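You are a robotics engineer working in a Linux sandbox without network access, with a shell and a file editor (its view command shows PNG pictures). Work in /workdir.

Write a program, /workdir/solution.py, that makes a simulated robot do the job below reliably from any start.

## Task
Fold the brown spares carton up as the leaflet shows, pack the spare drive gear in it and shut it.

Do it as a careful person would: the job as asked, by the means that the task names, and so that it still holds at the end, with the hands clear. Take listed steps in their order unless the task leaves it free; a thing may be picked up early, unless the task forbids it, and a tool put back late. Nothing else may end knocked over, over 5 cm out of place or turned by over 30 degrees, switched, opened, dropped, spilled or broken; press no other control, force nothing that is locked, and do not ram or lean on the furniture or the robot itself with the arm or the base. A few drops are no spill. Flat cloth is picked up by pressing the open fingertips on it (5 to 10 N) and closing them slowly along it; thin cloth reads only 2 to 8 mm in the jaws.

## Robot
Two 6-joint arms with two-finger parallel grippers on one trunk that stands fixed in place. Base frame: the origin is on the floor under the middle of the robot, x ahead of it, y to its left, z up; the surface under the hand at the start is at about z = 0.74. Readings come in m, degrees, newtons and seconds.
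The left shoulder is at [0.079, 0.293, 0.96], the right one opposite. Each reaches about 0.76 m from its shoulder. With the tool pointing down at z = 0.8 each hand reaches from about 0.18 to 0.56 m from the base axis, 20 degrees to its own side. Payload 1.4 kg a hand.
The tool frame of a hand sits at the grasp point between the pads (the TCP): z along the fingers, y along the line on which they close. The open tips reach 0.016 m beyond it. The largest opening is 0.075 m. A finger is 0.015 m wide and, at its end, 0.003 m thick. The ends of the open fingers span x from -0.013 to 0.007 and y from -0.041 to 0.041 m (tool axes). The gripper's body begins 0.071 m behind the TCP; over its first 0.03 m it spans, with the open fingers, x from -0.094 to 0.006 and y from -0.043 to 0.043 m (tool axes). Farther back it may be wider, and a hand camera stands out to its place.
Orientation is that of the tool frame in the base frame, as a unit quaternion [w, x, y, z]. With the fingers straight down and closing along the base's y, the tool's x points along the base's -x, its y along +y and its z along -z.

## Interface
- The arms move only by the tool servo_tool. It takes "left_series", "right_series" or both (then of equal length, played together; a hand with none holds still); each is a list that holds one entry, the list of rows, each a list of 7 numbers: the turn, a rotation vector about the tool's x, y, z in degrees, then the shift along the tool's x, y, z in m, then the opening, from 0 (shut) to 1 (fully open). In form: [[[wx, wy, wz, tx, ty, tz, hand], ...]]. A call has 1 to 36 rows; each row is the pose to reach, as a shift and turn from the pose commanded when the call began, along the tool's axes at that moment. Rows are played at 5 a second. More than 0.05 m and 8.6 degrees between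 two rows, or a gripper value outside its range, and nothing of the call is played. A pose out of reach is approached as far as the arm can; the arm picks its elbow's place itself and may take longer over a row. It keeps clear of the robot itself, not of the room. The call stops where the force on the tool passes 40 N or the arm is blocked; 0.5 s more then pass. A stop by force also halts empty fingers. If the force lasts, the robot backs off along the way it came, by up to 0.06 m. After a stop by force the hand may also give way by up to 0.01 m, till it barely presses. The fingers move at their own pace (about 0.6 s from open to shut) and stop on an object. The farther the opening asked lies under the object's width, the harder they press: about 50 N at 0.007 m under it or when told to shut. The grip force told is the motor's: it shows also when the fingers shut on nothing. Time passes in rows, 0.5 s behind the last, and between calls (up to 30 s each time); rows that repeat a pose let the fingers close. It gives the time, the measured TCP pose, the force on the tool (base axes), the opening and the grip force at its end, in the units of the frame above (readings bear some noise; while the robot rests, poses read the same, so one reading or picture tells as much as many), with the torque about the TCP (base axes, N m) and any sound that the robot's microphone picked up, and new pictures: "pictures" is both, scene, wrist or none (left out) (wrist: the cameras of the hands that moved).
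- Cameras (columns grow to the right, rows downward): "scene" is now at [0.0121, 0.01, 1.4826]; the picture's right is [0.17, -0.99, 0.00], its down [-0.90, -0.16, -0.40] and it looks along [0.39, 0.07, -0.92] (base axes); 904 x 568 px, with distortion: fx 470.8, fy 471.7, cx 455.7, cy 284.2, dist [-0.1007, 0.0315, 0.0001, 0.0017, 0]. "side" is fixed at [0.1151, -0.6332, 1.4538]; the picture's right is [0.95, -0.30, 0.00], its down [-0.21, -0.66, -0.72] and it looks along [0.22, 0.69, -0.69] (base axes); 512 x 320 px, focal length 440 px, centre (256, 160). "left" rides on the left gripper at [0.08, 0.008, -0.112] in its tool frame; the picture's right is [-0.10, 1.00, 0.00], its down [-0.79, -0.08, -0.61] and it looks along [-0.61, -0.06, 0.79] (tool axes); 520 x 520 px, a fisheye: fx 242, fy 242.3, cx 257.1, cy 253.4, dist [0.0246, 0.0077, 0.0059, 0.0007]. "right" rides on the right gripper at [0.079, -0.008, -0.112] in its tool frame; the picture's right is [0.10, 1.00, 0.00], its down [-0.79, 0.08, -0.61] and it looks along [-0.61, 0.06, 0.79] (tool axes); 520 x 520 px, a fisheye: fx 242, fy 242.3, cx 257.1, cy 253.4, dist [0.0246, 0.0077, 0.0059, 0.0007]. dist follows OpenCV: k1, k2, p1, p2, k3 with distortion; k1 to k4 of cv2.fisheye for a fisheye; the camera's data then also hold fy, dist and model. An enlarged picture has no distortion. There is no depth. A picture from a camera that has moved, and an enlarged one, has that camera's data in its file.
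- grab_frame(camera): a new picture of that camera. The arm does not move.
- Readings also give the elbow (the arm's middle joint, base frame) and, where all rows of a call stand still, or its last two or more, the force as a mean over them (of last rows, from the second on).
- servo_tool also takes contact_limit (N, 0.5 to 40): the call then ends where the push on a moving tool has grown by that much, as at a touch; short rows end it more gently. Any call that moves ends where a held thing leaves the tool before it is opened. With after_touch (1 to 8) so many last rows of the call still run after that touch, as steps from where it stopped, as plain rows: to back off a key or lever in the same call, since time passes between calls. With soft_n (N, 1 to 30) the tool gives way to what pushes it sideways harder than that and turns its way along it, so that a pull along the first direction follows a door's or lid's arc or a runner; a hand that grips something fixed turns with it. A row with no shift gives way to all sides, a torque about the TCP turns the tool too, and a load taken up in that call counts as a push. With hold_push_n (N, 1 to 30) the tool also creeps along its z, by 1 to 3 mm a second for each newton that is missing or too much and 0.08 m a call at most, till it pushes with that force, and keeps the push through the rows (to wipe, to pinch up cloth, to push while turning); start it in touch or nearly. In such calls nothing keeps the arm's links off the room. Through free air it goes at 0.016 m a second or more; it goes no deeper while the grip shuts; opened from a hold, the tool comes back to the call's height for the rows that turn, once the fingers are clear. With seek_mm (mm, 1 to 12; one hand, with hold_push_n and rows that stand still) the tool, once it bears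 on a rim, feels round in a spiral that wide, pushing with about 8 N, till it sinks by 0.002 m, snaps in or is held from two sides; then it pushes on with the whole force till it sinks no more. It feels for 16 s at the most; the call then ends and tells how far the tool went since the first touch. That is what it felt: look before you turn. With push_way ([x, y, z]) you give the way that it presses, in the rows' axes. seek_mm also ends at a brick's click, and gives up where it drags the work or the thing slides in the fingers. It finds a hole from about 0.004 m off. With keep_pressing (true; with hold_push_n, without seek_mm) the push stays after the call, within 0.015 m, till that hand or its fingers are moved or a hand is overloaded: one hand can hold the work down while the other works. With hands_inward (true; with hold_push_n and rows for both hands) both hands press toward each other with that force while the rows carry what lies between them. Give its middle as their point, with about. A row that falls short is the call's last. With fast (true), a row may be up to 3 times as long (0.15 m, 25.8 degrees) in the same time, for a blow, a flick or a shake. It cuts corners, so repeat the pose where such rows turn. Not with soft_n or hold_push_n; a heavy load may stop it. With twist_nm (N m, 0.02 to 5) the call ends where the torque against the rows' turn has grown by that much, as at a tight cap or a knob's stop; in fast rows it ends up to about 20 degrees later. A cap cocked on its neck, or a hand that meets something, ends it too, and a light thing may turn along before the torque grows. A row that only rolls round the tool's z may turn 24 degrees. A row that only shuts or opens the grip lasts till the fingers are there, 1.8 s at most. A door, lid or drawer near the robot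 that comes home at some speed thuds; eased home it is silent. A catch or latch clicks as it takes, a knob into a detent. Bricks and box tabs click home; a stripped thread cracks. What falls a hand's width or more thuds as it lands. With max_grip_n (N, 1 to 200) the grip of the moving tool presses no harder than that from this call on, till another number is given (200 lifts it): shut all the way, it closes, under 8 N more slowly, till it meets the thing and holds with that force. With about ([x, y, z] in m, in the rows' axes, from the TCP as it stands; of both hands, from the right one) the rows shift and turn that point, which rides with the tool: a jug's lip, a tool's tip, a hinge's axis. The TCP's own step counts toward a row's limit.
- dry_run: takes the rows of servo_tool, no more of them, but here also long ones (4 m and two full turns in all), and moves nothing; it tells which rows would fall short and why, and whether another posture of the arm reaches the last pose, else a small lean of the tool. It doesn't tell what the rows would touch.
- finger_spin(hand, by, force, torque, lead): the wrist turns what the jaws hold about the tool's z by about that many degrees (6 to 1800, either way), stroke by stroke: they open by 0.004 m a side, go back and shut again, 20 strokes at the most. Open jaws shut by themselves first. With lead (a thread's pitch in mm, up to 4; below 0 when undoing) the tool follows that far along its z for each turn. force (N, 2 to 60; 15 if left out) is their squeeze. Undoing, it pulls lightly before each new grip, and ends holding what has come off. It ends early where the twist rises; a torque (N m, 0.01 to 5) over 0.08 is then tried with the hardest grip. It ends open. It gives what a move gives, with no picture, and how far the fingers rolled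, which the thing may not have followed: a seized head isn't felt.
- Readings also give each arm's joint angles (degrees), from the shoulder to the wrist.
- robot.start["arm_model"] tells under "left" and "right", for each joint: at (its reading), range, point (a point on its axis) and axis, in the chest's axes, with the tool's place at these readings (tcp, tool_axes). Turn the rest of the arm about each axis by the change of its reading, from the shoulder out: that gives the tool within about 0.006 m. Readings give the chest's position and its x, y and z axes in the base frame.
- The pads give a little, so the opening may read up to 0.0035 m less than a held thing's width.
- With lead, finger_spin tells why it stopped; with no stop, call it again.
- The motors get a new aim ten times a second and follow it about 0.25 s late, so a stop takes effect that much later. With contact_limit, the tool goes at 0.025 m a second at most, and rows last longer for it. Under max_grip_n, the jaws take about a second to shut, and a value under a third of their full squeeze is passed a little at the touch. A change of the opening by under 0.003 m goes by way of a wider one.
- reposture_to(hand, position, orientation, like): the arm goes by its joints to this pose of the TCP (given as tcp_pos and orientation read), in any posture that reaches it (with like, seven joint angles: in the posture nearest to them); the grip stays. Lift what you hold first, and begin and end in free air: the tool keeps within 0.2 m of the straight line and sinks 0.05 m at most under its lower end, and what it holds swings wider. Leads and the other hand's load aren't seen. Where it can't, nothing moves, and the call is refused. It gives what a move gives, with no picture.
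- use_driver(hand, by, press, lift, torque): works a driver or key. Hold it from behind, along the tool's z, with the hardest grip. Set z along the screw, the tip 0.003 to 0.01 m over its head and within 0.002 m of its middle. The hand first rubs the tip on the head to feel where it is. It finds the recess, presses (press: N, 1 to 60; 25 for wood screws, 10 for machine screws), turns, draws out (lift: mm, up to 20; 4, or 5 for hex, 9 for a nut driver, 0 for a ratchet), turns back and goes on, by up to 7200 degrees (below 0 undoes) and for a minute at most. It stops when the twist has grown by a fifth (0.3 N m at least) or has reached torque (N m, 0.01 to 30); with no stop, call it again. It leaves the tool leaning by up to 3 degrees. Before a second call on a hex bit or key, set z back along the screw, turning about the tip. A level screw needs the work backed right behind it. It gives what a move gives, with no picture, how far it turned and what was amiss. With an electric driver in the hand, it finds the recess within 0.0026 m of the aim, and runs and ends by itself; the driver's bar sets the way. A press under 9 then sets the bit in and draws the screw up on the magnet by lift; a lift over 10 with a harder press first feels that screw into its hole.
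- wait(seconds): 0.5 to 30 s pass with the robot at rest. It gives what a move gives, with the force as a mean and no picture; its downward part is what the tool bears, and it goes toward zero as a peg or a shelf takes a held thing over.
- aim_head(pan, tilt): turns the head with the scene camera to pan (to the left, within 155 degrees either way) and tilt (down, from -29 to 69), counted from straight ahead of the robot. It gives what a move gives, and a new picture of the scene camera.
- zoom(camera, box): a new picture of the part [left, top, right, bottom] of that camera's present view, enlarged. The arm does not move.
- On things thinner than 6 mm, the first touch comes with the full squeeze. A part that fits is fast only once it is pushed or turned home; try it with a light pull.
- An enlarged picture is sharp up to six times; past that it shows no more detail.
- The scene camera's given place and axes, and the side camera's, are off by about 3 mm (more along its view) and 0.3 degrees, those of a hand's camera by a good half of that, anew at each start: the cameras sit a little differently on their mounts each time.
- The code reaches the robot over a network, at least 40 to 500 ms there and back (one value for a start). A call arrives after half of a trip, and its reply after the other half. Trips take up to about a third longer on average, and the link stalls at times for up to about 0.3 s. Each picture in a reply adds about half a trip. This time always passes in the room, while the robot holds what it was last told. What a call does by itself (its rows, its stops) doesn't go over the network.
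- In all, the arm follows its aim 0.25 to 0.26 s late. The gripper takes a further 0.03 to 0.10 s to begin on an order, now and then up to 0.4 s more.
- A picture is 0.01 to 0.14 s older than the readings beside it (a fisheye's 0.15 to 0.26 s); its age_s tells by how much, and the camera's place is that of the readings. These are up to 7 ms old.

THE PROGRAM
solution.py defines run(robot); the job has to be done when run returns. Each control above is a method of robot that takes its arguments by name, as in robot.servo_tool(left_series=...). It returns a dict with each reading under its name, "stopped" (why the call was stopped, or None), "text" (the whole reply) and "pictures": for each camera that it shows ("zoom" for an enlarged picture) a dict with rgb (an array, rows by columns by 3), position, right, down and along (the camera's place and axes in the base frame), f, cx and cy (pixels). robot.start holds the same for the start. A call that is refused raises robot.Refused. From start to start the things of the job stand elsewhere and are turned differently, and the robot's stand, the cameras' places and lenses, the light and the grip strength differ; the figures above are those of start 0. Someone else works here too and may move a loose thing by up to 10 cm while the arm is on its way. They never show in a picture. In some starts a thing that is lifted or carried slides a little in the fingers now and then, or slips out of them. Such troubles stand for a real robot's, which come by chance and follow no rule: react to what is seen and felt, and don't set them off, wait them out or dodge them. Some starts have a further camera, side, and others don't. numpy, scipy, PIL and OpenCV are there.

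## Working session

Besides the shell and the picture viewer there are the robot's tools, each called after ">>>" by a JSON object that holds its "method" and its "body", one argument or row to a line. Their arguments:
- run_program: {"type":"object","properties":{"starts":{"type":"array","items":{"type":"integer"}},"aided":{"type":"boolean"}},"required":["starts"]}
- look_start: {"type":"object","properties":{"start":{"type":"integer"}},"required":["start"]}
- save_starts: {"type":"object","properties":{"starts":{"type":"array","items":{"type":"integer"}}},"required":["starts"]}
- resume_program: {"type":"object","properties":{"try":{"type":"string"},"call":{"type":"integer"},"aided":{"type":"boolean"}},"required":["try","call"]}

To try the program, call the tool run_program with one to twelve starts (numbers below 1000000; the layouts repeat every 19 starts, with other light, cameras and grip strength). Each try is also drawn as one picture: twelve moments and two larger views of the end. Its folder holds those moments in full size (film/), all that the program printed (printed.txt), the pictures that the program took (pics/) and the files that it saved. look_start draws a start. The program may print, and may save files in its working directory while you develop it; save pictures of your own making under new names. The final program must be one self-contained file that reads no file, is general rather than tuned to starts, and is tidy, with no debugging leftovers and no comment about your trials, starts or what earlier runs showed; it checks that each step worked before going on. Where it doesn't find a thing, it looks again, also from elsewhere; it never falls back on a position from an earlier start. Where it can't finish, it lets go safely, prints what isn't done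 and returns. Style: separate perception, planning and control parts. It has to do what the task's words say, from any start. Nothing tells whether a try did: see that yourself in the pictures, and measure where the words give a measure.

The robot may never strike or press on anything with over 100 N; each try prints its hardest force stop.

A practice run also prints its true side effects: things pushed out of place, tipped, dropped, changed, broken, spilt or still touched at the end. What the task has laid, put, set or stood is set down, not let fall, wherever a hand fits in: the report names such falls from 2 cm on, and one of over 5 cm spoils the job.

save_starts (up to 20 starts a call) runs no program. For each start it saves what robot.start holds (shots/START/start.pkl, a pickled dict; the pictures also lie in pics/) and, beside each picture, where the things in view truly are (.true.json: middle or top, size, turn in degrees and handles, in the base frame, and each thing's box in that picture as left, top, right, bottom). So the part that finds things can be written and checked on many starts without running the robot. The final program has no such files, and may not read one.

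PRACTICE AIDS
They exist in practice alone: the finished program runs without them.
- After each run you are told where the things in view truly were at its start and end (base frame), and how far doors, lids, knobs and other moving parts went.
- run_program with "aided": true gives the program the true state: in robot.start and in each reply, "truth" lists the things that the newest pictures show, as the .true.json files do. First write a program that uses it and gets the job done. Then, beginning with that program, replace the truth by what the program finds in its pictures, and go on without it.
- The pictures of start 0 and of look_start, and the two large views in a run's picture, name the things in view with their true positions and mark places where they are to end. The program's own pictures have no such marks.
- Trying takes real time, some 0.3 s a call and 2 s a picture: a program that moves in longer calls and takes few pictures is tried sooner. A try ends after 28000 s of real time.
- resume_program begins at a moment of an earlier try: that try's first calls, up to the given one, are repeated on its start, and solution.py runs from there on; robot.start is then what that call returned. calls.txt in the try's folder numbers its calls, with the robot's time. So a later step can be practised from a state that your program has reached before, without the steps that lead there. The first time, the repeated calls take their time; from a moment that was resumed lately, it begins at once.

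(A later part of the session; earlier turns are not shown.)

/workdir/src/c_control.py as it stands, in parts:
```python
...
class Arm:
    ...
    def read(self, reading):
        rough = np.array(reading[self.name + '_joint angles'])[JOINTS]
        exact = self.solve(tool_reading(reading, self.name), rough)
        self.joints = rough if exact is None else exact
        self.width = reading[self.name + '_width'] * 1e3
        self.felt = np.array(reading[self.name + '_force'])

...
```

```bash
cd /workdir && for s in 0 3 11 13; do echo == $s; awk '/CHECKPOINT after folding the back ears/{f=1} f{print} /CHECKPOINT after raising and lock/{exit}' runs/049_start$s/trace.txt | grep -vE "touch|\] shut|tilted|NOTE" | tail -n +2 | cut -c1-200; done
```

```text
== 0
[212] seen [336.4  -3.  180.3] 0.95 IW~12 | LFE=86 WT=-1 IW=12 @=(336, 2, 742, 181, 0)
[221] seen [334.9  -1.2 180. ] 0.96 IW~21 | LFE=86 WT=0 IW=22 @=(334, 4, 742, 181, 0)
[227] tipped tip [  4.2 -84.8  66.9] off [-1.2  5.  -2.5] F [-1.8  3.3  0.9] w 64.2 | LFE=89 RFE=89 RS=85 FW=87 WT=11 IW=78 @=(333, 9, 741, 181, 0)
[235] pinched tip [  6.7 -56.6  25.9] off [ 1.5 -4.4  4. ] F [-2.3  0.2  9.1] w 8.2 | LFE=90 RFE=90 LS=88 RS=88 FW=90 WT=58 IW=121
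[241] pressed tip [-52.4 -49.9  53.1] off [ 0.7  4.2 -2.3] F [ 2.5  2.  28.8] w 0.0 2 | LS=89 RS=89 WT=82 IW=98 @=(333, 4, 742, 181, 0)
[246] seen [335.4  -2.  179.9] 0.74 FW~86 WT~79 IW~100 | WT=81 @=(333, 3, 742, 181, 0)
[248] seating tip [ -0.6 -50.   55.7] off [ 1.3 -0.5 -1.1] F [-0.1  0.4 24.6] w 0.0 | WT=88 IW=93
[249] seating tip [  2.2 -51.   52.1] off [ 3.9 -1.4 -4.7] F [-0.6  0.4 28.3] w 0.0 | WT=90 IW=90
[250] seating tip [  2.2 -51.1  52.1] off [ 3.9 -1.5 -4.7] F [ 0.6 -0.2 28.6] w 0.0 | WT=91 IW=89
[251] seated | WT=90 IW=90
[253] seen [335.2  -1.9 180. ] 0.98  |
[254] CHECKPOINT after raising and locking the front wall call 254 t 605.9 | LFE=90 RFE=90 LBE=85 RBE=86 LS=89 RS=89 FW=90 WT=90 IW=90 @=(333, 3, 742, 181, 0)
== 3
[201] seen [336.7  -0.9 180. ] 0.98 IW~12 | LFE=86 RBE=85 WT=1 IW=11 @=(338, 1, 742, 180, 0)
[210] seen [335.2  -0.7 179. ] 0.97 IW~17 | LFE=86 RFE=85 WT=1 IW=17 @=(336, 1, 742, 179, 0)
[216] tipped tip [ 14.9 -84.6  68. ] off [-0.2  5.2 -1.3] F [-4.1  4.1  0.2] w 64.3 | LFE=89 RFE=89 LS=83 FW=87 WT=14 IW=74 @=(335, 5, 741, 179, 0)
[224] pinched tip [  5.8 -56.3  22.9] off [ 0.7 -3.9  1. ] F [ 2.9 -3.1  1.9] w 8.2 | LFE=90 RFE=90 LS=88 RS=88 FW=90 WT=58 IW=121
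[230] pressed tip [-52.2 -49.9  52.2] off [ 1.   4.1 -3.1] F [-0.7  0.2 26.4] w 0.0 2 | LS=89 RS=89 WT=82 IW=98 @=(335, 0, 742, 180, 0)
[235] seen [336.1  -2.2 179.2] 0.71 FW~90 WT~87 IW~106 | WT=81 @=(336, 0, 741, 179, 0)
[237] seating tip [ -1.  -49.4  55.5] off [ 0.9  0.1 -1.3] F [ 1.   0.8 24.3] w 0.0 | WT=86 IW=94 @=(336, 0, 742, 179, 0)
[238] seating tip [  1.6 -50.4  52. ] off [ 3.4 -0.8 -4.8] F [-1.5  1.1 28.7] w 0.0 | WT=90 IW=90 @=(336, 0, 741, 179, 0)
[239] seating tip [  1.4 -50.5  51.9] off [ 3.2 -1.  -4.9] F [-1.7  1.  29. ] w 0.0 | LS=90 RS=90 WT=94 IW=86 @=(335, 0, 741, 179, 0)
[240] seated | WT=93 @=(335, 1, 742, 179, 0)
[242] seen [337.1  -1.7 179.1] 0.98  |
[243] CHECKPOINT after raising and locking the front wall call 243 t 582.7 | LFE=90 RFE=90 LBE=85 RBE=85 LS=90 RS=90 FW=90 WT=93 IW=86 @=(335, 1, 742, 179, 0)
== 11
[192] seen [336.8   0.2 180.4] 0.96 IW~14 | LFE=86 LS=82 WT=0 IW=14 @=(335, 2, 742, 181, 0)
[202] seen [334.1   1.1 180.5] 0.96 IW~21 | LFE=86 WT=0 IW=21 @=(332, 3, 742, 181, 0)
[208] tipped tip [ 14.  -85.8  67. ] off [-1.3  4.  -2.5] F [-1.7  1.8  2.4] w 64.3 | LFE=89 RFE=89 LS=81 FW=86 WT=11 IW=80 @=(332, 4, 741, 181, 0)
[216] pinched tip [  5.3 -53.2  28.5] off [ 0.2 -1.2  6.5] F [-0.4 -0.5 13.8] w 8.3 | LFE=90 RFE=90 LS=88 RS=88 FW=90 WT=57 IW=122
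[222] pressed tip [-59.  -40.3  38.4] off [ -5.1  13.  -16.6] F [-1.1 -0.3 16.4] w 0.0 0 | WT=63 IW=116 @=(332, 5, 742, 181, 0)
[225] pressed tip [-60.1 -38.7  38. ] off [ -6.2  12.  -16.7] F [ 1.4  0.5 20.2] w 0.0 0 | RBE=85 WT=66 IW=114
[228] pressed tip [-51.9 -52.4  49.7] off [ 1.3  4.  -5.4] F [-0.2  1.9 27.9] w 0.0 2 | LS=89 RS=89 WT=81 IW=100
[233] seen [335.5   2.9 180.5] 0.72 FW~95 WT~81 IW~100 | WT=80 IW=99 @=(332, 5, 741, 181, 0)
[235] seating tip [  1.5 -51.4  56.3] off [ 3.4 -1.9 -0.5] F [ 0.5  1.  25.4] w 0.1 | WT=87 IW=93 @=(332, 5, 742, 181, 0)
[236] seating tip [  3.8 -52.5  51.7] off [ 5.5 -2.8 -5.1] F [ 0.5  1.1 28.7] w 0.1 | WT=90 IW=91
[237] seating tip [  3.8 -52.6  51.8] off [ 5.5 -2.9 -5. ] F [-0.2 -0.2 29.9] w 0.1 | IW=90
[238] seated | WT=89
[240] seen [335.8   3.1 180.4] 0.98  |
[241] CHECKPOINT after raising and locking the front wall call 241 t 570.8 | LFE=90 RFE=90 LBE=85 RBE=85 LS=89 RS=89 FW=90 WT=89 IW=90 @=(332, 5, 742, 181, 0)
== 13
[180] seen [337.9  -0.9 179.9] 0.98 IW~13 | LFE=86 RS=84 WT=0 IW=13 @=(351, -1, 742, 180, 0)
[190] seen [336.2  -0.8 179.9] 0.97 IW~20 | LFE=86 WT=0 IW=20 @=(349, -1, 742, 180, 0)
[196] tipped tip [ 13.3 -84.8  68.4] off [-1.9  5.1 -0.9] F [-2.6  2.1  1.7] w 64.4 | LFE=89 RFE=89 FW=87 WT=11 IW=77 @=(348, 0, 741, 180, 0)
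[204] pinched tip [  5.6 -51.8  23.4] off [0.5 0.2 1.5] F [-1.5  1.1  2.3] w 8.4 | LFE=90 RFE=90 LS=88 RS=88 FW=90 WT=58 IW=121 @=(348, 1, 741, 180, 0)
[210] pressed tip [-53.4 -49.9  50.9] off [-0.2  4.1 -4.4] F [ 0.  -0.4 24. ] w 0.0 2 | LS=89 RS=89 WT=80 IW=101 @=(348, 0, 742, 179, 0)
[215] seen [336.4  -1.3 179.4] 0.68 FW~88 WT~28 IW~-12 | WT=78 @=(348, -1, 741, 179, 0)
[221] tipped tip [ 14.1 -88.6  67.6] off [-1.   1.3 -2.2] F [-2.3  2.1 -0.7] w 64.0 | LBE=85 @=(347, 2, 741, 179, 0)
[229] pinched tip [ 15.2 -54.6  20.5] off [ 0.2 -2.7 -1.4] F [-2.5  2.1 -4.1] w 8.6 | WT=77 IW=104
[235] pressed tip [-53.2 -50.8  51.7] off [ 0.1  3.3 -3.6] F [ 2.3  1.2 25.5] w 0.0 2 | WT=78 IW=103 BW=1 RW=1 @=(339, 1, 745, 179, 2)
[238] pressed tip [-58.4 -40.7  42. ] off [ -4.5  10.3 -12.7] F [ 2.5  1.8 23.5] w 0.0 2 | WT=79 IW=102 BW=0 LW=1 @=(339, 1, 745, 179, 3)
[241] pressed tip [-53.4 -52.4  49.5] off [-0.1  4.2 -5.5] F [-1.7 -1.4 29.8] w 0.0 2 | WT=82 IW=99 @=(340, 1, 744, 179, 2)
[244] pressed tip [-53.5 -49.5  47.6] off [-0.2  4.4 -7.2] F [ 2.5  0.4 27.8] w 0.0 2 | WT=87 IW=94
[249] seen [329.1   0.2 178.9] 0.68 FW~87 WT~36 IW~74 | WT=88 IW=92 @=(341, 1, 741, 179, 0)
[254] tipped tip [ 15.9 -27.9  47. ] off [ 0.8 -2.7 -1.7] F [ 0.4 -0.2  1.1] w 64.0 | @=(340, 2, 741, 179, 0)
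[261] pinched tip [ 15.1 -53.1  20.1] off [ 0.2 -1.3 -1.8] F [-3.4  2.  -4.5] w 8.6 | WT=87 IW=94
[267] pressed tip [-54.  -51.5  51.4] off [-0.6  2.5 -3.8] F [ 1.3  0.9 25.4] w 0.0 2 | RBE=85 WT=88 IW=92 BW=1 @=(330, 2, 746, 178, 3)
[270] pressed tip [-51.9 -46.3  49. ] off [ 1.3  5.1 -6.1] F [ 2.9  0.9 27.2] w 0.0 2 | WT=90 IW=91 @=(331, 1, 746, 178, 3)
[273] pressed tip [-53.  -50.4  49.5] off [ 0.3  5.8 -5.5] F [ 1.8  1.3 27.4] w 0.0 2 | WT=91 IW=90
[276] pressed tip [-53.3 -49.3  46.4] off [-0.1  4.4 -8.4] F [ 2.9  1.3 29. ] w 0.0 2 | IW=89 @=(330, 1, 745, 178, 3)
[281] seen [319.8   1.1 178.2] 0.71 FW~87 WT~49 IW~86 | WT=90 BW=0 @=(331, 2, 742, 178, 0)
[286] tipped tip [ 16.1 -37.7  35.5] off [ 0.9 -6.2 -0.2] F [-0.6 -0.   1.2] w 63.8 | @=(330, 4, 741, 178, 0)
[292] pinched tip [ 16.1 -54.8  19.4] off [ 1.2 -2.9 -2.6] F [ 2.8 -1.4 -6.3] w 8.6 | WT=89 IW=92 @=(330, 5, 741, 178, 0)
[296] TROUBLE a move was cut short ['roll_front_wall:1694', 'move:806', 'play:1954', 'play:790', 'cut_short:802'] | WT=88 IW=93 BW=1 @=(329, 2, 746, 178, 4)
[304] seen [354.5 130.3 178.5] 0.72 FW~88 WT~55 IW~93 | WT=86 BW=0 @=(367, 131, 742, 178, 0)
[304] FAILED Trouble('the tabs do not click home') ['run:1968', 'front_wall:1722', 'require:34'] | LFE=90 RFE=90 LBE=85 RBE=85 LS=89 RS=89 FW=90 WT=86 IW=93 LW=1 RW=1 @=(367, 131, 742, 178, 0)
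```

```bash
cd /workdir && for s in 15 16 18; do echo == $s; awk '/CHECKPOINT after folding the back ears/{f=1} f{print} /CHECKPOINT after raising and lock/{exit}' runs/049_start$s/trace.txt | grep -vE "touch|\] shut|tilted|NOTE" | tail -n +2 | sed -E "s/\['[^]]*\]//" | cut -c1-200; done
```

```text
== 15
[191] seen [336.9  -0.6 179.7] 0.97 IW~13 | LFE=86 WT=0 IW=13 @=(336, -7, 742, 179, 0)
[200] seen [336.   -0.2 179.7] 0.96 IW~19 | LFE=86 WT=0 IW=20 @=(335, -7, 742, 179, 0)
[206] tipped tip [ 14.9 -85.   67.8] off [-0.3  4.8 -1.6] F [ 5.1 -3.7  2. ] w 64.2 | LFE=89 RFE=89 LS=82 RS=85 FW=87 WT=11 IW=77 @=(334, -4, 741, 179, 0)
[211] TROUBLE a thing slipped out of the fingers  | LFE=90 RFE=90 LS=86 RS=86 FW=90 WT=14 IW=126 @=(333, -1, 741, 179, 0)
[215] seen [335.8   5.6 179.7] 0.88 FW~52 WT~24 IW~49 | LFE=86 RFE=86 LS=83 FW=50 WT=5 IW=70 @=(334, 0, 741, 179, 0)
[220] tipped tip [ 14.6 -25.5  55.8] off [-0.4 -1.2 -0.9] F [ 2.7 -3.5  1.4] w 64.2 | LFE=88 RFE=89 LS=82 RS=85 FW=83 WT=9 IW=99 @=(333, 1, 741, 179, 0)
[229] pinched tip [ 15.  -55.4  20.6] off [ 0.1 -3.4 -1.3] F [-0.4 -0.3  0.1] w 8.4 | LFE=90 RFE=90 LS=88 RS=88 FW=90 WT=58 IW=121 BW=1 @=(333, 3, 741, 179, 0)
[235] pressed tip [-51.6 -28.2  25.7] off [  2.1  23.9 -29.4] F [11.9  6.4  6.1] w 0.0 0 | RBE=85 WT=60 IW=119 BW=0 RW=1 @=(337, -1, 743, 179, 1)
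[238] pressed tip [-55.9 -27.3  27. ] off [ -2.   22.5 -27.6] F [-0.9 -2.2 16.5] w 0.0 0 | @=(338, -1, 743, 179, 1)
[241] pressed tip [-51.8 -31.   26.6] off [  1.9  23.6 -28.2] F [-0.8 -3.5 14.2] w 0.0 0 | @=(335, 1, 742, 179, 1)
[244] pressed tip [-54.  -28.7  25.7] off [ -0.1  23.4 -28.8] F [ 4.9  1.5 17.1] w 0.0 0 | @=(337, 0, 743, 179, 1)
[249] seen [337.   17.9 179.3] 0.93 FW~52 WT~38 IW~69 | LFE=86 RFE=86 LBE=85 FW=52 WT=33 IW=73 @=(336, 12, 741, 178, 0)
[254] tipped tip [ 14.2 -29.9  51.9] off [-1.  -4.7  4.3] F [ 0.7 -5.6 17.6] w 64.2 | LFE=120 RFE=88 LS=92 RS=86 FW=79 WT=35 IW=78 @=(336, 14, 741, 178, 0)
[257] TROUBLE a move was cut short  | LFE=116 FW=81 WT=18 IW=96 @=(336, 15, 741, 178, 0)
[261] seen [336.9  18.5 179.6] 0.9 FW~51 WT~37 IW~63 | LFE=86 RFE=86 LS=83 FW=52 WT=26 IW=73 @=(336, 12, 742, 178, 0)
[266] tipped tip [  7.3 -32.4  51. ] off [ 2.  -6.8  3.3] F [-3.9 -6.3 23.2] w 63.6 | LFE=123 RFE=89 LS=92 RS=85 FW=83 WT=29 IW=82 @=(335, 19, 741, 179, 0)
[269] TROUBLE a move was cut short  | LFE=124 FW=87 WT=21 IW=89
[273] seen [335.3  23.  179.9] 0.95 FW~51 WT~34 IW~60 | LFE=86 RFE=86 LS=83 FW=52 IW=73 @=(335, 17, 742, 179, 0)
[273] FAILED Trouble('the tabs do not click home')  | LFE=86 RFE=86 LBE=85 RBE=85 LS=83 RS=85 FW=52 WT=21 IW=73 RW=1 @=(335, 17, 742, 179, 0)
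== 16
[241] seen [336.4  -0.8   0.4] 0.97 IW~13 | RFE=86 WT=0 IW=13 @=(326, 3, 742, 2, 0)
[250] seen [335.1  -2.4   0.9] 0.96 IW~19 | RFE=86 LBE=85 RBE=85 WT=0 IW=20 @=(324, 1, 742, 2, 0)
[256] tipped tip [ 13.3 -84.7  67.1] off [-1.9  5.1 -2.4] F [-2.5  3.3  1.1] w 64.2 | LFE=89 RFE=89 LS=85 RS=82 FW=87 WT=11 IW=80 @=(323, -2, 741, 2, 0)
[266] pinched tip [  4.6 -54.5  22.2] off [-0.4 -2.3  0.3] F [-1.   1.1  3.4] w 8.4 | LFE=90 RFE=90 LS=88 RS=88 FW=90 WT=58 IW=121 @=(323, -3, 741, 2, 0)
[272] pressed tip [-56.9 -39.1  36. ] off [ -3.   13.9 -18.9] F [-0.2 -0.8 18.6] w 0.0 0 | WT=60 IW=119 @=(323, -1, 742, 2, 0)
[275] pressed tip [-59.2 -38.1  36. ] off [ -5.3  12.4 -18.6] F [ 0.5 -2.3 20.7] w 0.0 0 | @=(324, -1, 742, 2, 0)
[278] pressed tip [-55.9 -37.9  32.7] off [ -2.   17.2 -22. ] F [ 3.7  2.3 19.5] w 0.0 0 | @=(325, -1, 742, 2, 1)
[281] pressed tip [-56.6 -34.1  32.5] off [ -2.6  18.4 -22. ] F [ 1.5 -0.3 22.9] w 0.0 0 |
[284] TROUBLE a move was cut short  | FW=89 WT=50 IW=112 BW=1 @=(324, -8, 747, 2, 2)
[292] seen [ 375.4 -200.3   -1.7] 0.89 FW~42 WT~29 IW~60 | LFE=86 RFE=85 LS=86 RS=83 FW=41 WT=28 IW=60 BW=0 @=(368, -197, 742, 359, 0)
[297] tipped tip [ 13.2 -91.2  53.2] off [-1.8  0.5 -0.3] F [ 2.4 -0.7  3.8] w 63.0 | LFE=92 RFE=108 RS=88 FW=75 WT=35 IW=78 @=(369, -201, 741, 0, 0)
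[306] pinched tip [  5.1 -56.5  20.4] off [ 0.1 -4.3 -1.5] F [ 1.3 -2.1  0.1] w 8.4 | LFE=90 RFE=90 LS=88 FW=90 WT=58 IW=122 @=(369, -203, 741, 0, 0)
[310] TROUBLE the left hand cannot reach where it is needed  | LBE=82 WT=60 IW=120 @=(373, -197, 743, 359, 1)
[313] seen [ 357.8 -220.2   -3.9] 0.91 FW~51 WT~42 IW~65 | LFE=86 RFE=86 LS=86 RS=83 FW=52 WT=33 IW=73 @=(350, -217, 741, 357, 0)
[318] tipped tip [  5.7 -28.7  49.8] off [ 0.5 -2.6  4.6] F [-3.3 -4.2 20.3] w 63.6 | LFE=88 RFE=118 RS=92 FW=80 IW=81 @=(352, -223, 741, 357, 0)
[320] TROUBLE a move was cut short  | RFE=112 FW=79 WT=25 IW=90 @=(351, -224, 741, 357, 0)
[324] seen [ 358.3 -215.1   -4.2] 0.9 FW~54 WT~40 IW~57 | LFE=86 RFE=86 LBE=80 RS=83 FW=52 WT=26 IW=73 @=(351, -212, 742, 357, 0)
[329] tipped tip [  7.6 -27.4  47.4] off [ 2.5 -1.5  1.5] F [-0.5 -4.9 20.1] w 63.6 | LFE=89 RFE=114 LS=85 RS=92 FW=84 WT=27 IW=87 @=(352, -219, 741, 357, 0)
[332] TROUBLE a move was cut short  | LFE=88 RFE=89 RS=86 FW=81 WT=7 IW=108 @=(351, -220, 741, 357, 0)
[336] seen [ 359.5 -202.9   -4.6] 0.8 FW~56 WT~24 IW~56 | LFE=86 RFE=86 LS=86 RS=83 FW=52 WT=11 IW=73 @=(352, -200, 742, 357, 0)
[336] FAILED Trouble('the tabs do not click home')  | LFE=86 RFE=86 LBE=80 RBE=85 LS=86 RS=83 FW=52 WT=11 IW=73 @=(352, -200, 742, 357, 0)
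== 18
[175] TROUBLE a move was cut short  | FW=0 @=(343, 3, 742, 180, 0)
[179] seen [337.5  -1.9 180.2] 0.86 IW~2 | @=(343, 1, 742, 180, 0)
[188] seen [334.3  -0.2 179.7] 0.84 IW~15 | LFE=87 LS=82 WT=1 IW=12 @=(340, 2, 742, 179, 0)
[197] seen [330.8   0.4 178.7] 0.75 IW~22 | LFE=87 LS=80 WT=1 IW=19 @=(336, 3, 742, 178, 0)
[203] tipped tip [ 12.9 -86.6  65.2] off [-2.2  3.3 -4.7] F [-1.6  2.6  1.4] w 64.0 | LFE=91 RFE=90 LS=79 RS=83 FW=90 WT=15 IW=76 @=(335, 7, 741, 178, 0)
[210] TROUBLE a move was cut short  | LFE=90 RBE=85 LS=86 RS=86 WT=36 IW=123 @=(334, 7, 741, 178, 0)
[214] seen [329.4   4.6 178.9] 0.86 FW~82 WT~2 IW~22 | LFE=86 RFE=86 LS=83 RS=84 FW=51 WT=18 IW=69 @=(335, 6, 741, 178, 0)
[220] tipped tip [ 15.4 -23.5  60.4] off [ 0.8 -1.2 -8.7] F [-2.1  0.7  0. ] w 64.0 | FW=37 WT=13 IW=61 @=(334, 12, 741, 178, 0)
[228] pinched tip [  7.7 -56.7  17.5] off [ 2.5  3.3 -4.5] F [1.7 1.  5.8] w 0.0 | LFE=100 RFE=101 LS=85 RS=76 FW=40 IW=60 @=(334, 13, 741, 178, 0)
[228] TROUBLE the inner wall has not come down  |
[232] seen [330.3   7.9 178.9] 0.78 FW~83 WT~1 IW~20 | LFE=86 RFE=86 LS=83 RS=69 @=(335, 11, 742, 179, 0)
[238] tipped tip [ 14.2 -21.5  60.6] off [-0.5  0.7 -9. ] F [-2.2  0.5  1.8] w 64.0 | @=(335, 19, 741, 179, 0)
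[246] pinched tip [ 11.7 -59.3  15.1] off [ 6.4 -3.  -6.8] F [-1.8  1.3  0. ] w 0.0 | LFE=91 LS=89 WT=15 IW=66 @=(335, 20, 741, 179, 0)
[246] TROUBLE the inner wall has not come down  |
[250] seen [328.3  16.7 178.9] 0.62 FW~41 WT~5 IW~26 | LFE=84 RFE=83 LS=83 WT=14 IW=63 @=(334, 18, 742, 178, 0)
[253] TROUBLE a move was cut short  | FW=41 @=(334, 27, 741, 178, 0)
[257] seen [328.8  22.8 178.8] 0.78 FW~40 WT~14 IW~67 | FW=42 @=(334, 25, 742, 178, 0)
[257] FAILED Trouble('the tabs do not click home')  | LFE=84 RFE=83 LBE=85 RBE=85 LS=83 RS=69 FW=42 WT=14 IW=63 @=(334, 25, 742, 178, 0)
```

```bash
cd /workdir && for d in runs/0[0-4]*; do f=$d/printed.txt; [ -f $f ] && python - $f <<'E'
import sys,re
t=open(sys.argv[1]).read()
w=[(int(a),int(b)) for a,b in re.findall(r'WT=(-?\d+) IW=(-?\d+)',t) if abs(int(a))>4]
o=[]
for x in w:
    if not o or abs(o[-1][0]-x[0])+abs(o[-1][1]-x[1])>5: o.append(x)
if o: print(sys.argv[1][5:-12],' '.join(f'{a}/{b}' for a,b in o)[:230], 'CLICK' if 'click' in t else '')
E
done
```

```text
027_start13 6/6 10/9 
028_start13 10/10 14/14 15/21 15/27 5/14 10/21 15/28 16/36 16/50 
033_start13 14/14 
034_start13 6/29 16/72 12/151 10/63 6/71 
036_start13 7/27 10/33 
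041_start8 6/28 8/32 14/68 11/77 17/122 42/124 54/122 60/120 51/113 33/71 24/45 
042_start8 12/28 6/80 14/77 13/86 6/101 8/106 13/107 
043_start8 6/28 8/32 14/68 11/78 10/122 18/125 44/124 55/123 59/120 
044_start8 6/28 8/32 14/68 11/78 10/122 17/126 44/124 55/123 60/120 80/100 CLICK
045_start8 6/28 14/68 11/78 10/123 21/126 32/125 45/124 56/122 60/120 51/114 33/72 
046_start8 6/28 14/68 11/79 10/122 28/124 56/123 60/120 80/100 77/103 CLICK
```

```bash
cd /workdir && for s in 0 3 11; do echo == $s; awk '/CHECKPOINT after raising and lock/{f=1} f{print}' runs/049_start$s/trace.txt | grep -vE "touch|\] shut|tilted|NOTE|clamped|turned|gripped|carried|\] set|tray" | tail -n +2 | sed -E "s/\['[^]]*\]//" | cut -c1-190; done | head -90
```

```text
== 0
[263] seen [331.4   4.2 180.4] 0.97 FL~12 | FL=15 @=(329, 9, 742, 182, 0)
[272] seen [328.8   5.5 180.5] 0.96 FL~26 | FL=25 @=(327, 10, 742, 182, 0)
[278] lifted tip [ 13.8   6.8 185. ] off [-1.1 -2.3  1.7] F [ 2.9  3.7 -0.3] w 0.0 | LBE=90 RBE=90 BW=90 LID=16 FL=36 @=(327, 9, 741, 182, 0)
[282] seen [328.4   5.1 180.5] 0.81 BW~44 LID~5 FL~28 | LBE=86 RBE=86 BW=45 LID=5 FL=26
[283] CHECKPOINT after raising the back wall call 283 t 674.6 | LFE=90 RFE=90 LBE=86 RBE=86 LS=89 RS=89 FW=90 WT=90 IW=91 BW=45 LID=5 FL=26 @=(327, 9, 741, 182, 0)
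[285] seen [346.1  70.  165.7] 0.88 BW~43 LID~4 FL~28 RW~-0 LW~1 | WT=88 IW=92 BW=43 LID=4 @=(343, 76, 742, 167, 0)
[292] seen [347.   71.9 166. ] 0.86 BW~40 LID~4 FL~14 RW~0 LW~88 | LBE=86 BW=40 LID=5 FL=13 LW=89
[294] seen [359.3  69.9 202. ] 0.66 BW~42 LID~3 FL~14 RW~0 LW~9 | LID=4 @=(356, 76, 742, 203, 0)
[301] seen [360.   69.7 201.6] 0.61 BW~40 LID~-1 FL~0 RW~54 LW~0 | LBE=85 BW=37 FL=-12 RW=57 @=(357, 76, 741, 203, 0)
[303] seen [381.   69.1 180.3] 0.73 BW~39 LID~-0 FL~-7 RW~58 LW~86 | @=(378, 76, 742, 182, 0)
[311] seen [380.9  68.5 181. ] 0.7 BW~38 LID~1 FL~-4 RW~93 LW~85 | RW=90 @=(378, 75, 741, 182, 0)
[312] CHECKPOINT after folding the wings in call 312 t 778.0 | LFE=90 RFE=90 LBE=85 RBE=86 LS=89 RS=89 FW=90 WT=88 IW=92 BW=38 LID=2 FL=-12 LW=89 RW=90 @=(378, 75, 741, 182, 0)
[314] seen [320.   49.5 206.9] 0.75 BW~41 LID~-0 FL~-4 RW~89 LW~88 | @=(317, 55, 741, 209, 0)
[321] seen [320.4  48.3 207.3] 0.74 BW~35 LID~3 FL~65 RW~89 LW~89 | BW=33 LID=5 FL=65 @=(317, 54, 741, 209, 0)
[323] seen [341.4  20.  180.7] 0.76 BW~34 LID~4 FL~65 RW~88 LW~89 | @=(340, 26, 742, 182, 0)
[326] seen [341.4  20.2 180.6] 0.81 BW~33 LID~4 FL~65 RW~90 LW~88 | WT=87 IW=93 LID=4 @=(340, 26, 741, 182, 0)
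[327] CHECKPOINT after folding the flap in call 327 t 822.3 | LFE=90 RFE=90 LBE=85 RBE=86 LS=89 RS=89 FW=90 WT=87 IW=93 BW=33 LID=4 FL=65 LW=89 RW=90 @=(340, 26, 741, 182, 0)
[330] gear near [472.5 232.5] [472.5 232.5] 171 0 gear [468. 241. 759.] t0 |
[336] seen [341.1  20.2 180.5] 0.82 BW~33 LID~4 FL~65 RW~90 LW~88 |
[339] CHECKPOINT after packing the gear call 339 t 843.7 | LFE=90 RFE=90 LBE=85 RBE=86 LS=89 RS=89 FW=90 WT=87 IW=93 BW=33 LID=4 FL=65 LW=89 RW=90 @=(340, 26, 741, 182, 0)
[344] TROUBLE a move was cut short  | RBE=89 WT=86 BW=62 LID=59 FL=66 LW=88 RW=89 @=(334, 38, 741, 179, 0)
[348] seen [335.5  31.9 177.2] 0.83 BW~21 LID~31 | LBE=86 RBE=86 BW=22 LID=29 FL=65
[353] wings in tip [10.9 35.2 71.2] off [ -3.7   8.7 -12.2] F [2.  0.3 1.9] w 0.0 | LBE=85 BW=17 LID=43 FL=122 @=(332, 40, 741, 176, 0)
[355] tucked tip [10.1 20.8 59.3] off [-4.5  2.9 -8. ] F [ 0.1  0.4 -0.1] w 0.0 tip [ 13.7 -45.7  69.2] off [-1.3  5.8  3.8] F [-0.   0.6  1.4] w 0.0 | LID=27
[356] home tip [10.4 23.5 45.1] off [ -4.2   7.4 -10.9] F [-1.   0.1  0.8] w 0.0 |
[358] back off |
[361] seating tip [  0.2 -51.   53.5] off [ 2.1 -1.2 -3.3] F [ 2.2  2.4 27. ] w 0.0 | WT=90 IW=90 BW=8 LID=20
[362] seating tip [  1.1 -51.5  51.2] off [ 3.  -1.7 -5.6] F [-0.6  3.1 28.9] w 0.0 | WT=92 IW=89
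[363] seating tip [  1.2 -51.5  50.9] off [ 3.1 -1.7 -5.8] F [-0.9  3.  28.5] w 0.0 | LS=90 RS=90 WT=94 IW=86
[364] seated | WT=93
[366] seen [334.8  33.9 175. ] 0.69 BW~8 LID~21 | FL=58
[371] wings in tip [ 2.1 13.9 95.5] off [ -3.  -11.1  11. ] F [ 1.6  4.1 18. ] w 0.0 | LBE=87 RBE=89 BW=9 LID=100 FL=116 @=(327, 99, 741, 178, 0)
[373] tucked tip [ 0.8 -2.3 89.5] off [ -4.4 -18.3  20.8] F [ 2.3  4.3 23. ] w 0.0 tip [  4.3 -44.7  69.4] off [-0.7  6.8  3.9] F [-0.9  0.4  1.1] w 0.0 | RBE=90 BW=0 FL=112 LW=86
[374] home tip [ 3.7 -4.5 82.7] off [ -1.7 -18.2  25. ] F [ 3.1  7.3 30.3] w 0.0 | RBE=91 FL=117
[376] back off | LBE=85 RBE=86 BW=3 LID=58 FL=93 LW=83 RW=90
[379] seating tip [  4.4 -53.7  41.2] off [  5.9   5.4 -15.4] F [-1.1 -0.3  0.3] w 0.0 | BW=7 LID=39
[380] seating tip [  5.4 -53.3  39.1] off [  6.7   5.8 -17.5] F [ 1.1 -0.8 15.5] w 0.0 |
[381] seating tip [  5.3 -53.2  39.2] off [  6.6   5.9 -17.4] F [ 0.5 -0.7 14.7] w 0.0 |
[382] seated |
[386] seen [330.9  92.5 176.5] 0.64 BW~4 LID~43 | FL=53
[386] FAILED Trouble('the lid does not stay shut')  | LFE=90 RFE=90 LBE=85 RBE=86 LS=90 RS=90 FW=90 WT=93 IW=86 BW=7 LID=39 FL=53 LW=83 RW=90 @=(327, 99, 741, 178, 0)
== 3
[252] seen [335.4   6.5 179.1] 0.97 FL~8 | LID=0 @=(334, 9, 742, 180, 0)
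[261] seen [334.6   5.7 179. ] 0.98 FL~9 | @=(333, 8, 742, 179, 0)
[270] seen [333.5   6.5 179. ] 0.97 FL~12 | @=(332, 9, 741, 179, 0)
[279] seen [332.1   7.7 179.1] 0.96 FL~19 | FL=21 @=(330, 10, 742, 180, 0)
[285] lifted tip [  4.6   9.4 187.7] off [-0.3 -2.5  1.8] F [2.3 1.7 0.4] w 0.7 | LBE=89 RBE=89 BW=87 LID=19 FL=31 @=(331, 10, 741, 179, 0)
[289] seen [331.7   7.9 179.3] 0.84 BW~43 LID~7 FL~23 | LBE=86 RBE=86 BW=43 LID=7 FL=22 @=(331, 10, 741, 180, 0)
[290] CHECKPOINT after raising the back wall call 290 t 682.0 | LFE=90 RFE=90 LBE=86 RBE=86 LS=90 RS=90 FW=90 WT=93 IW=88 BW=43 LID=7 FL=22 @=(331, 10, 741, 180, 0)
[292] seen [342.3  67.9 165.3] 0.9 BW~43 LID~6 FL~24 RW~-0 LW~1 | @=(342, 70, 742, 166, 0)
[299] seen [342.7  69.4 165.6] 0.86 BW~40 LID~6 FL~15 RW~0 LW~87 | BW=40 LID=6 FL=14 LW=88 @=(342, 72, 742, 166, 0)
[301] seen [357.7  68.1 201.5] 0.84 BW~41 LID~5 FL~15 RW~-0 LW~88 | @=(356, 71, 742, 202, 0)
[308] seen [358.1  67.9 201.3] 0.82 BW~38 LID~3 FL~-7 RW~55 LW~87 | LBE=85 BW=36 LID=6 FL=-12 RW=57
[310] seen [377.4  67.8 180.1] 0.87 BW~36 LID~5 FL~-9 RW~58 LW~86 | @=(376, 70, 742, 181, 0)
[318] seen [377.5  67.1 180.5] 0.83 BW~36 LID~5 FL~-10 RW~90 LW~87 | WT=92 RW=90 @=(376, 70, 742, 181, 0)
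[319] CHECKPOINT after folding the wings in call 319 t 782.2 | LFE=90 RFE=90 LBE=85 RBE=86 LS=90 RS=90 FW=90 WT=92 IW=88 BW=36 LID=5 FL=-12 LW=88 RW=90 @=(376, 70, 742, 181, 0)
[321] seen [320.   49.3 206.9] 0.83 BW~38 LID~3 FL~-7 RW~89 LW~88 | @=(318, 52, 741, 208, 0)
[328] seen [319.6  47.6 207.2] 0.83 BW~33 LID~6 FL~65 RW~89 LW~88 | BW=31 LID=7 FL=65 @=(318, 51, 742, 208, 0)
[330] seen [339.3  19.  180.8] 0.76 BW~31 LID~6 FL~65 RW~90 LW~87 | @=(339, 22, 742, 181, 0)
[333] seen [339.7  18.6 180.8] 0.82 BW~31 LID~7 FL~65 RW~90 LW~88 | WT=91 BW=30 @=(339, 22, 741, 181, 0)
[334] CHECKPOINT after folding the flap in call 334 t 827.2 | LFE=90 RFE=90 LBE=85 RBE=86 LS=90 RS=90 FW=90 WT=91 IW=88 BW=30 LID=7 FL=65 LW=88 RW=90 @=(339, 22, 741, 181, 0)
[337] gear near [478.5 307.5] [486.5 309.5] 181 0 gear [480. 311. 759.] t0 |
[343] seen [339.7  18.7 180.7] 0.8 BW~31 LID~7 FL~65 RW~90 LW~87 |
[346] CHECKPOINT after packing the gear call 346 t 848.4 | LFE=90 RFE=90 LBE=85 RBE=86 LS=90 RS=90 FW=90 WT=91 IW=88 BW=30 LID=7 FL=65 LW=88 RW=90 @=(339, 22, 741, 181, 0)
[351] TROUBLE a move was cut short  | LBE=87 RBE=87 LS=89 RS=89 WT=90 IW=89 LID=62 FL=67 RW=89 @=(335, 37, 741, 182, 0)
[355] seen [335.5  34.2 181.7] 0.84 BW~18 LID~33 | LBE=85 RBE=86 BW=18 LID=31 FL=65 @=(335, 38, 741, 182, 0)
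[360] wings in tip [13.4 37.1 68.8] off [ -1.3  10.4 -14.6] F [-3.9 -1.5 -1.2] w 0.0 | BW=17 LID=25 FL=127 @=(335, 39, 741, 181, 0)
[362] tucked tip [13.  21.9 56.3] off [ -1.7   4.  -11.1] F [3.2 2.3 1.8] w 0.0 tip [ 13.9 -45.6  69.9] off [-1.1  6.   4.4] F [0.4 0.2 1.2] w 0.0 |
[363] home tip [13.1 24.5 44.4] off [ -1.7   8.4 -11.7] F [0.4 0.4 0.6] w 0.0 |
[365] back off |
[368] seating tip [  3.6 -51.7  53.8] off [ 1.7 -1.9 -2.9] F [ 0.1  2.2 26.6] w 0.0 | WT=92 IW=88 BW=7 LID=17
[369] seating tip [  0.5 -52.   52.1] off [ 2.4 -2.2 -4.6] F [-0.9  2.9 29.3] w 0.0 | LS=90 RS=90 WT=93 IW=87
[370] seating tip [  0.5 -52.2  51.8] off [ 2.4 -2.4 -4.9] F [ 0.4  2.6 28.2] w 0.0 | WT=94 IW=86
[371] seated | WT=93
[373] seen [335.6  36.3 180.1] 0.67 BW~7 LID~18 | FL=60
[378] TROUBLE a thing slipped out of the fingers  | LBE=67 RBE=70 BW=0 LID=16 FL=56 @=(332, 160, 741, 180, 0)
[384] seen [333.  151.2 180. ] 0.66 BW~1 LID~16 | LBE=65 RBE=68 @=(332, 154, 741, 181, 0)
[384] FAILED Trouble('the lid does not stay shut')  | LFE=90 RFE=90 LBE=65 RBE=68 LS=90 RS=90 FW=90 WT=93 IW=86 LID=16 FL=56 LW=88 RW=89 @=(332, 154, 741, 181, 0)
== 11
[250] seen [334.3   3.2 180.4] 0.95 FL~13 | FL=16 @=(331, 5, 741, 181, 0)
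[259] seen [333.3   3.  180.1] 0.94 FL~27 | FL=26 @=(330, 5, 742, 181, 0)
[265] lifted tip [ 14.6   7.2 184.4] off [-0.5 -1.7  1.2] F [3.2 2.8 1.4] w 0.0 | LBE=90 RBE=90 BW=90 LID=16 FL=37 @=(330, 5, 741, 181, 0)
[269] seen [332.7   3.5 180.2] 0.79 BW~44 LID~4 FL~28 | LBE=86 RBE=86 BW=45 LID=4 FL=27
[270] CHECKPOINT after raising the back wall call 270 t 638.5 | LFE=90 RFE=90 LBE=86 RBE=86 LS=89 RS=89 FW=90 WT=89 IW=92 BW=45 LID=4 FL=27 @=(330, 5, 741, 181, 0)
[272] seen [342.8  67.8 165.4] 0.83 BW~44 LID~3 FL~28 RW~-1 LW~1 | BW=44 @=(339, 70, 742, 166, 0)
[279] seen [343.7  69.6 165.9] 0.81 BW~42 LID~2 FL~16 RW~-1 LW~88 | LBE=86 BW=41 FL=15 LW=89 @=(340, 72, 741, 167, 0)
[281] seen [357.8  67.3 201.3] 0.84 BW~44 LID~1 FL~17 RW~-1 LW~88 | @=(354, 71, 741, 202, 0)
[288] seen [358.6  67.4 201.1] 0.76 BW~41 LID~-1 FL~-5 RW~52 LW~88 | LBE=85 BW=37 LID=2 FL=-10 RW=57 @=(353, 71, 741, 202, 0)
[290] seen [378.7  68.5 179.6] 0.74 BW~40 LID~-1 FL~-9 RW~52 LW~88 | @=(374, 72, 742, 181, 0)
```

```bash
cd /workdir && sed -n '/CHECKPOINT after packing/,$p' runs/049_start11/trace.txt | head -12 | cut -c1-200; echo; grep -E "wings in|tucked|home|back off|CHECK" runs/046_start8/printed.txt | tail -7 | cut -c1-220; grep -n "def wings_in" -A14 src_046/d_planning.py; grep -n "def close_lid\|def shut" -A22 src_046/e_job.py | head -40; ls runs/049_start11 runs/049_start11/film
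```

```text
[326] CHECKPOINT after packing the gear call 326 t 805.4 | LFE=90 RFE=90 LBE=85 RBE=86 LS=89 RS=89 FW=90 WT=86 IW=93 BW=32 LID=4 FL=65 LW=89 RW=89 @=(336, 23, 741, 181, 0)
[331] wings in tip [13.7 28.6 79.3] off [-1.2  2.6 -4.5] F [-0.7 -0.8  0.3] w 0.0 | BW=34 FL=121
[333] tucked tip [14.4 14.6 67.8] off [-0.6 -2.7 -0. ] F [0.8 0.9 1.8] w 0.0 tip [  5.7 -45.1  72.2] off [0.6 6.3 6.7] F [0.5 0.2 1.4] w 0.0 |
[334] home tip [15.  16.3 54.3] off [-0.   0.8 -2.3] F [1.4 0.1 2.7] w 0.0 |
[336] back off |
[339] seating tip [  1.6 -60.7  55.3] off [ 3.4 -1.2 -1.5] F [ 0.6  1.9 24.4] w 0.0 | WT=88 IW=92 BW=24 LID=1 FL=54 @=(338, 16, 741, 180, 0)
[340] seating tip [  3.5 -51.1  52.3] off [ 5.2 -1.6 -4.5] F [-0.9  0.4 28.5] w 0.0 |
[341] seating tip [  3.5 -51.1  52.5] off [ 5.1 -1.5 -4.2] F [ 0.7 -0.8 28. ] w 0.0 |
[342] seated | WT=87
[344] seen [340.9  13.4 179.4] 0.73 BW~24 LID~2 |
[349] wings in tip [14.3 28.9 79.2] off [-0.6  2.9 -4.6] F [-3.2 -0.9 -0.7] w 0.0 | BW=15 FL=56
[351] tucked tip [14.1 14.6 68.4] off [-0.8 -2.8  0.6] F [-0.   0.7  1.2] w 0.0 tip [  5.9 -44.6  72.2] off [0.8 6.7 6.6] F [-0.3 -0.1  0.2] w 0.0 |

[237] CHECKPOINT after back_wall call 237 | LFE=90 RFE=90 LBE=86 RBE=86 LS=89 RS=89 FW=90 WT=78 IW=102 BW=45 LID=4 FL=25 @=(335, 6, 741, 180, 0)
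[266] CHECKPOINT after wings call 266 | LFE=90 RFE=90 LBE=86 RBE=86 LS=89 RS=89 FW=90 WT=77 IW=103 BW=39 LID=3 FL=-9 LW=88 RW=89 @=(385, 76, 741, 181, 0)
[283] CHECKPOINT after flap call 283 | LFE=90 RFE=90 LBE=86 RBE=86 LS=89 RS=89 FW=90 WT=75 IW=104 BW=33 LID=4 FL=65 LW=88 RW=89 @=(346, 27, 741, 181, 0)
[294] CHECKPOINT after pack call 294 | LFE=90 RFE=90 LBE=86 RBE=86 LS=89 RS=89 FW=90 WT=75 IW=104 BW=33 LID=4 FL=65 LW=88 RW=89 @=(346, 27, 741, 181, 0)
[302] wings in B tip [15.6 22.7 87.7] off [ 0.5 -2.8  3.5] F [0.8 0.9 4.7] w 0.0 F tip [  7.1 -59.6  54.1] off [ 2.  -0.1 -1.5] F [ 1.5 -0.9 12.3] w 0.0 | LID=50
[329] back off B tip [  5.1  33.5 105.7] off [ 0.1 -0.  -1.1] F [ 1.2 -1.3 -2.4] w 0.0 F tip [ 15.  -47.1  48.2] off [ 0.1 -5.  -7.2] F [-0.8 -0.9  8.3] w 0.0 |
[336] CHECKPOINT after shut call 336 | LFE=90 RFE=90 LBE=90 RBE=90 LS=90 RS=90 FW=90 WT=75 IW=104 BW=88 LID=96 FL=84 LW=88 RW=89 @=(346, 27, 741, 181, 0)
386:    def shut(self):
387-        rig, front, back, folds = self.rig, self.front, self.back, self.carton.folds
388-        behind, before = Push(self.site, 1), Push(self.site, -1)
389-
390-        def lid(wall, angle, radius, lean, push, extra=(0, 0), clear=0.0):
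391-            return behind.on_face('lid', {'back wall': wall, 'lid': angle}, radius, lean, push, extra, clear)
392-
393-        def flap(lid_angle, angle, radius, push, clear=0.0):
394-            return before.on_face('flap', {'back wall': 90, 'lid': lid_angle, 'flap': angle}, radius, 45, push, (0, 0), clear)
395-
396-        def tell(text):
397-            say(text, 'B', tipinfo(self.site, back), 'F', tipinfo(self.site, front))
398-            rig.look_closely(carried(self.carton.pose, Z * 50), 300)
399-
400-        wall, slack = folds['back wall'], folds['lid']
401-        first = lid(wall, slack, 97, 55, 0, clear=16)
402-        rig.swing({back: raised(first, 80)})
403-        self.hold(front, (10, -58), attitude(0, (0, -45)), (0, 1, -14), height=58.1)
404-        rig.move({back: [first, lid(wall, slack, 97, 55, 1.5)]
405-                  + [lid(*step, 1.8) for step in np.linspace((wall, slack + 5, 97, 55), (90, 10, 97, 45), 6)[1:]]})
406-        tell('wall up')
407-        rig.move({back: [lid(90, 20, 92, 45, 3), lid(90, 24, 70, 45, 3), lid(90, 28, 50, 45, 4, (1, 0))]})
408-        tell('slid')
runs/049_start11:
calls.txt
film
film.png
log.pkl
pics
printed.txt
solution.py
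trace.txt
view010.pkl
view021.pkl
view033.pkl
view035.pkl
view046.pkl
view057.pkl
view068.pkl
view077.pkl
view087.pkl
view098.pkl
view107.pkl
view117.pkl
view127.pkl
view139.pkl
view160.pkl
view182.pkl
view192.pkl
view202.pkl
view233.pkl
view240.pkl
view250.pkl
view259.pkl
view269.pkl
view272.pkl
view279.pkl
view281.pkl
view288.pkl
view290.pkl
view298.pkl
view301.pkl
view308.pkl
view310.pkl
view313.pkl
view323.pkl
view344.pkl
view362.pkl
view380.pkl

runs/049_start11/film:
00_0s.png
01_27s.png
02_57s.png
03_95s.png
04_166s.png
05_255s.png
06_345s.png
07_459s.png
08_570s.png
09_706s.png
10_829s.png
11_987s.png
```

```bash
cd /workdir && sed -n '408,432p' src_046/e_job.py; sed -n '/CHECKPOINT after pack/,$p' runs/046_start8/printed.txt | cut -c1-230
```

```text
        tell('slid')
        rig.move({back: [lid(90, angle, 50, 40, 3.6, (1, -1)) for angle in (35, 42, 48, 54)]})
        tell('wings in')
        rest = folds['flap']
        rig.move({back: [lid(90, 54, 50, 40, 0, (1.2, -4))]})
        off = drawn_back(raised(front.aim, 3), 40)
        rig.move({front: [raised(front.aim, 3)._replace(rows=2), off, flap(54, rest, 33, 0, 22), flap(54, rest, 33, 0, 3)]})
        tell('at flap')
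        for angle, share in ((rest + 8, .6), (85, 1), (98, 1), (110, 1)):
            rig.move({front: [flap(56, angle, 33, 5.2 * share)],
                      back: [lid(90, 56, 50, 40, 0, (1.2 + 4.3 * share * (angle > 80), -3))]})
            tell('flap')
        for angle, radius in ((63, 30), (69, 25), (75, 17)):
            rig.move({front: [flap(angle, 108, radius, 5.2)], back: [lid(90, angle, 50, 40, 0, (5.5, -4))]})
            tell('down')
        rig.move({front: [drawn_back(raised(front.aim, 2), 50)], back: [lid(90, 77, 50, 40, 0, (2.5, -6))]})
        tell('flap free')
        rig.move({back: [lid(90, angle, 50, 40, 0, (2.5, -8)) for angle in (83, 90)]})
        tell('shut')
        self.hold(front, (10, -40), attitude(0, (0, -40)), (0, 2, -14), height=58.1)
        tell('pressed')
        rig.robot.wait(seconds=10)
        self.withdraw(back, 50)
        tell('back off')
        self.withdraw(front, 50)
[294] CHECKPOINT after pack call 294 | LFE=90 RFE=90 LBE=86 RBE=86 LS=89 RS=89 FW=90 WT=75 IW=104 BW=33 LID=4 FL=65 LW=88 RW=89 @=(346, 27, 741, 181, 0)
[298] wall up B tip [ 14.5  48.2 151.6] off [-0.4 -1.4  2.7] F [ 2.1  1.6 -0.9] w 0.0 F tip [  7.2 -59.6  54.1] off [ 2.1 -0.1 -1.5] F [ 2.1 -0.9 12.4] w 0.0 | RBE=90 WT=76 BW=89 LID=10
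[300] slid B tip [  5.4  37.6 105.5] off [ 0.4 -4.9  7.2] F [-0.1  1.8  4.5] w 0.0 F tip [  7.1 -59.6  54.1] off [ 2.  -0.1 -1.5] F [ 1.6 -0.5 12.2] w 0.0 | LBE=90 BW=90 LID=26 FL=64
[302] wings in B tip [15.6 22.7 87.7] off [ 0.5 -2.8  3.5] F [0.8 0.9 4.7] w 0.0 F tip [  7.1 -59.6  54.1] off [ 2.  -0.1 -1.5] F [ 1.5 -0.9 12.3] w 0.0 | LID=50
[305] at flap B tip [14.6 25.1 85.3] off [-0.4 -0.6  1.3] F [0.7 0.6 2.8] w 0.0 F tip [ 14.1 -63.9 107.4] off [-0.9  0.4  0.3] F [-1.  -0.4  2.2] w 0.0 | WT=75 LID=51
[307] flap B tip [14.2 25.7 82.6] off [-0.8  0.9  0.1] F [3.3 1.  1.6] w 0.0 F tip [ 14.5 -62.2  95.1] off [-0.5  0.  -1.3] F [-0.5 -1.1  2.2] w 0.0 | LID=53 FL=76
[309] flap B tip [14.9 22.8 84.9] off [-0.1 -1.7  2.2] F [2.5 1.3 0.5] w 0.0 F tip [  4.3 -56.8  89.9] off [-0.7  0.9 -1.6] F [ 3.3 -1.3  1.9] w 0.0 | LID=54 FL=86
[311] flap B tip [14.8 22.7 85. ] off [-0.2 -1.8  2.3] F [1.7 2.1 1.4] w 0.0 F tip [ 14.7 -50.4  87.5] off [-0.2  1.1  0.3] F [-1.3 -2.9  0.8] w 0.0 | LID=53 FL=97
[313] flap B tip [14.9 22.7 85.2] off [-0.1 -1.9  2.5] F [1.3 2.9 2.1] w 0.0 F tip [  4.8 -42.9  86. ] off [-0.2  2.2  1.4] F [-0.3 -2.2  0.9] w 0.0 | FL=109
[315] down B tip [ 5.5 19.2 80.5] off [ 0.4 -2.1  3. ] F [1.3 5.2 4.9] w 0.0 F tip [ 14.8 -45.3  76.8] off [-0.2  3.5  1.8] F [ 0.3 -1.7  0.8] w 0.0 | LID=58 FL=110
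[317] down B tip [ 5.7 17.2 76.7] off [ 0.7 -1.8  3.9] F [-0.1  4.   6.4] w 0.0 F tip [ 15.5 -47.1  70.7] off [0.5 3.1 2. ] F [-0.2 -2.1  0.3] w 0.0 | LID=64 FL=109
[319] down B tip [ 5.9 15.1 72.9] off [ 0.8 -2.   4.9] F [-0.5  5.5  6.4] w 0.0 F tip [  5.2 -48.6  67.8] off [0.1 3.1 2.6] F [ 0.9 -2.8 -0.4] w 0.0 | LID=69 FL=108
[321] flap free B tip [15.  17.1 65.3] off [ 0.1  0.  -0.7] F [-1.1  0.2  2.7] w 0.0 F tip [ 16.8 -72.4 115.4] off [ 1.8  0.2 -1.8] F [-0.5  0.2 -3.6] w 0.0 | LBE=89 RBE=89 BW=87 LID=83 FL=94
[323] shut B tip [14.6 15.7 54.1] off [-0.3  0.3 -0.7] F [0.5 1.1 5.4] w 0.0 F tip [ 16.6 -72.5 115.4] off [ 1.6  0.1 -1.8] F [-0.5  0.2 -2. ] w 0.0 | LBE=90 RBE=90 LS=90 RS=90 BW=88 LID=94 FL=86
[326] pressed B tip [14.7 16.  53.3] off [-0.2  0.5 -1.5] F [ 1.1 -0.   5.7] w 0.0 F tip [ 15.  -47.   48.1] off [ 0.1 -4.9 -7.4] F [ 0.4 -1.8  8.8] w 0.0 | LID=96 FL=84
[329] back off B tip [  5.1  33.5 105.7] off [ 0.1 -0.  -1.1] F [ 1.2 -1.3 -2.4] w 0.0 F tip [ 15.  -47.1  48.2] off [ 0.1 -5.  -7.2] F [-0.8 -0.9  8.3] w 0.0 |
[331] front off B tip [  5.2  33.5 105.8] off [ 0.2 -0.  -1. ] F [-1.8 -1.3 -1. ] w 0.0 F tip [ 15.  -59.4 106.3] off [ 0.   0.4 -1.5] F [-0.6 -0.4 -2.7] w 0.0 |
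[334] end B tip [ 48.4 418.6 155. ] off [1.4 0.8 0.5] F [-1.5  0.9 -0.9] w 74.9 F tip [  93.7 -439.9  154.7] off [-1.8  1.7  0.2] F [ 1.3  0.9 -0.3] w 74.9 |
  cpu 1.8
[336] CHECKPOINT after shut call 336 | LFE=90 RFE=90 LBE=90 RBE=90 LS=90 RS=90 FW=90 WT=75 IW=104 BW=88 LID=96 FL=84 LW=88 RW=89 @=(346, 27, 741, 181, 0)
```

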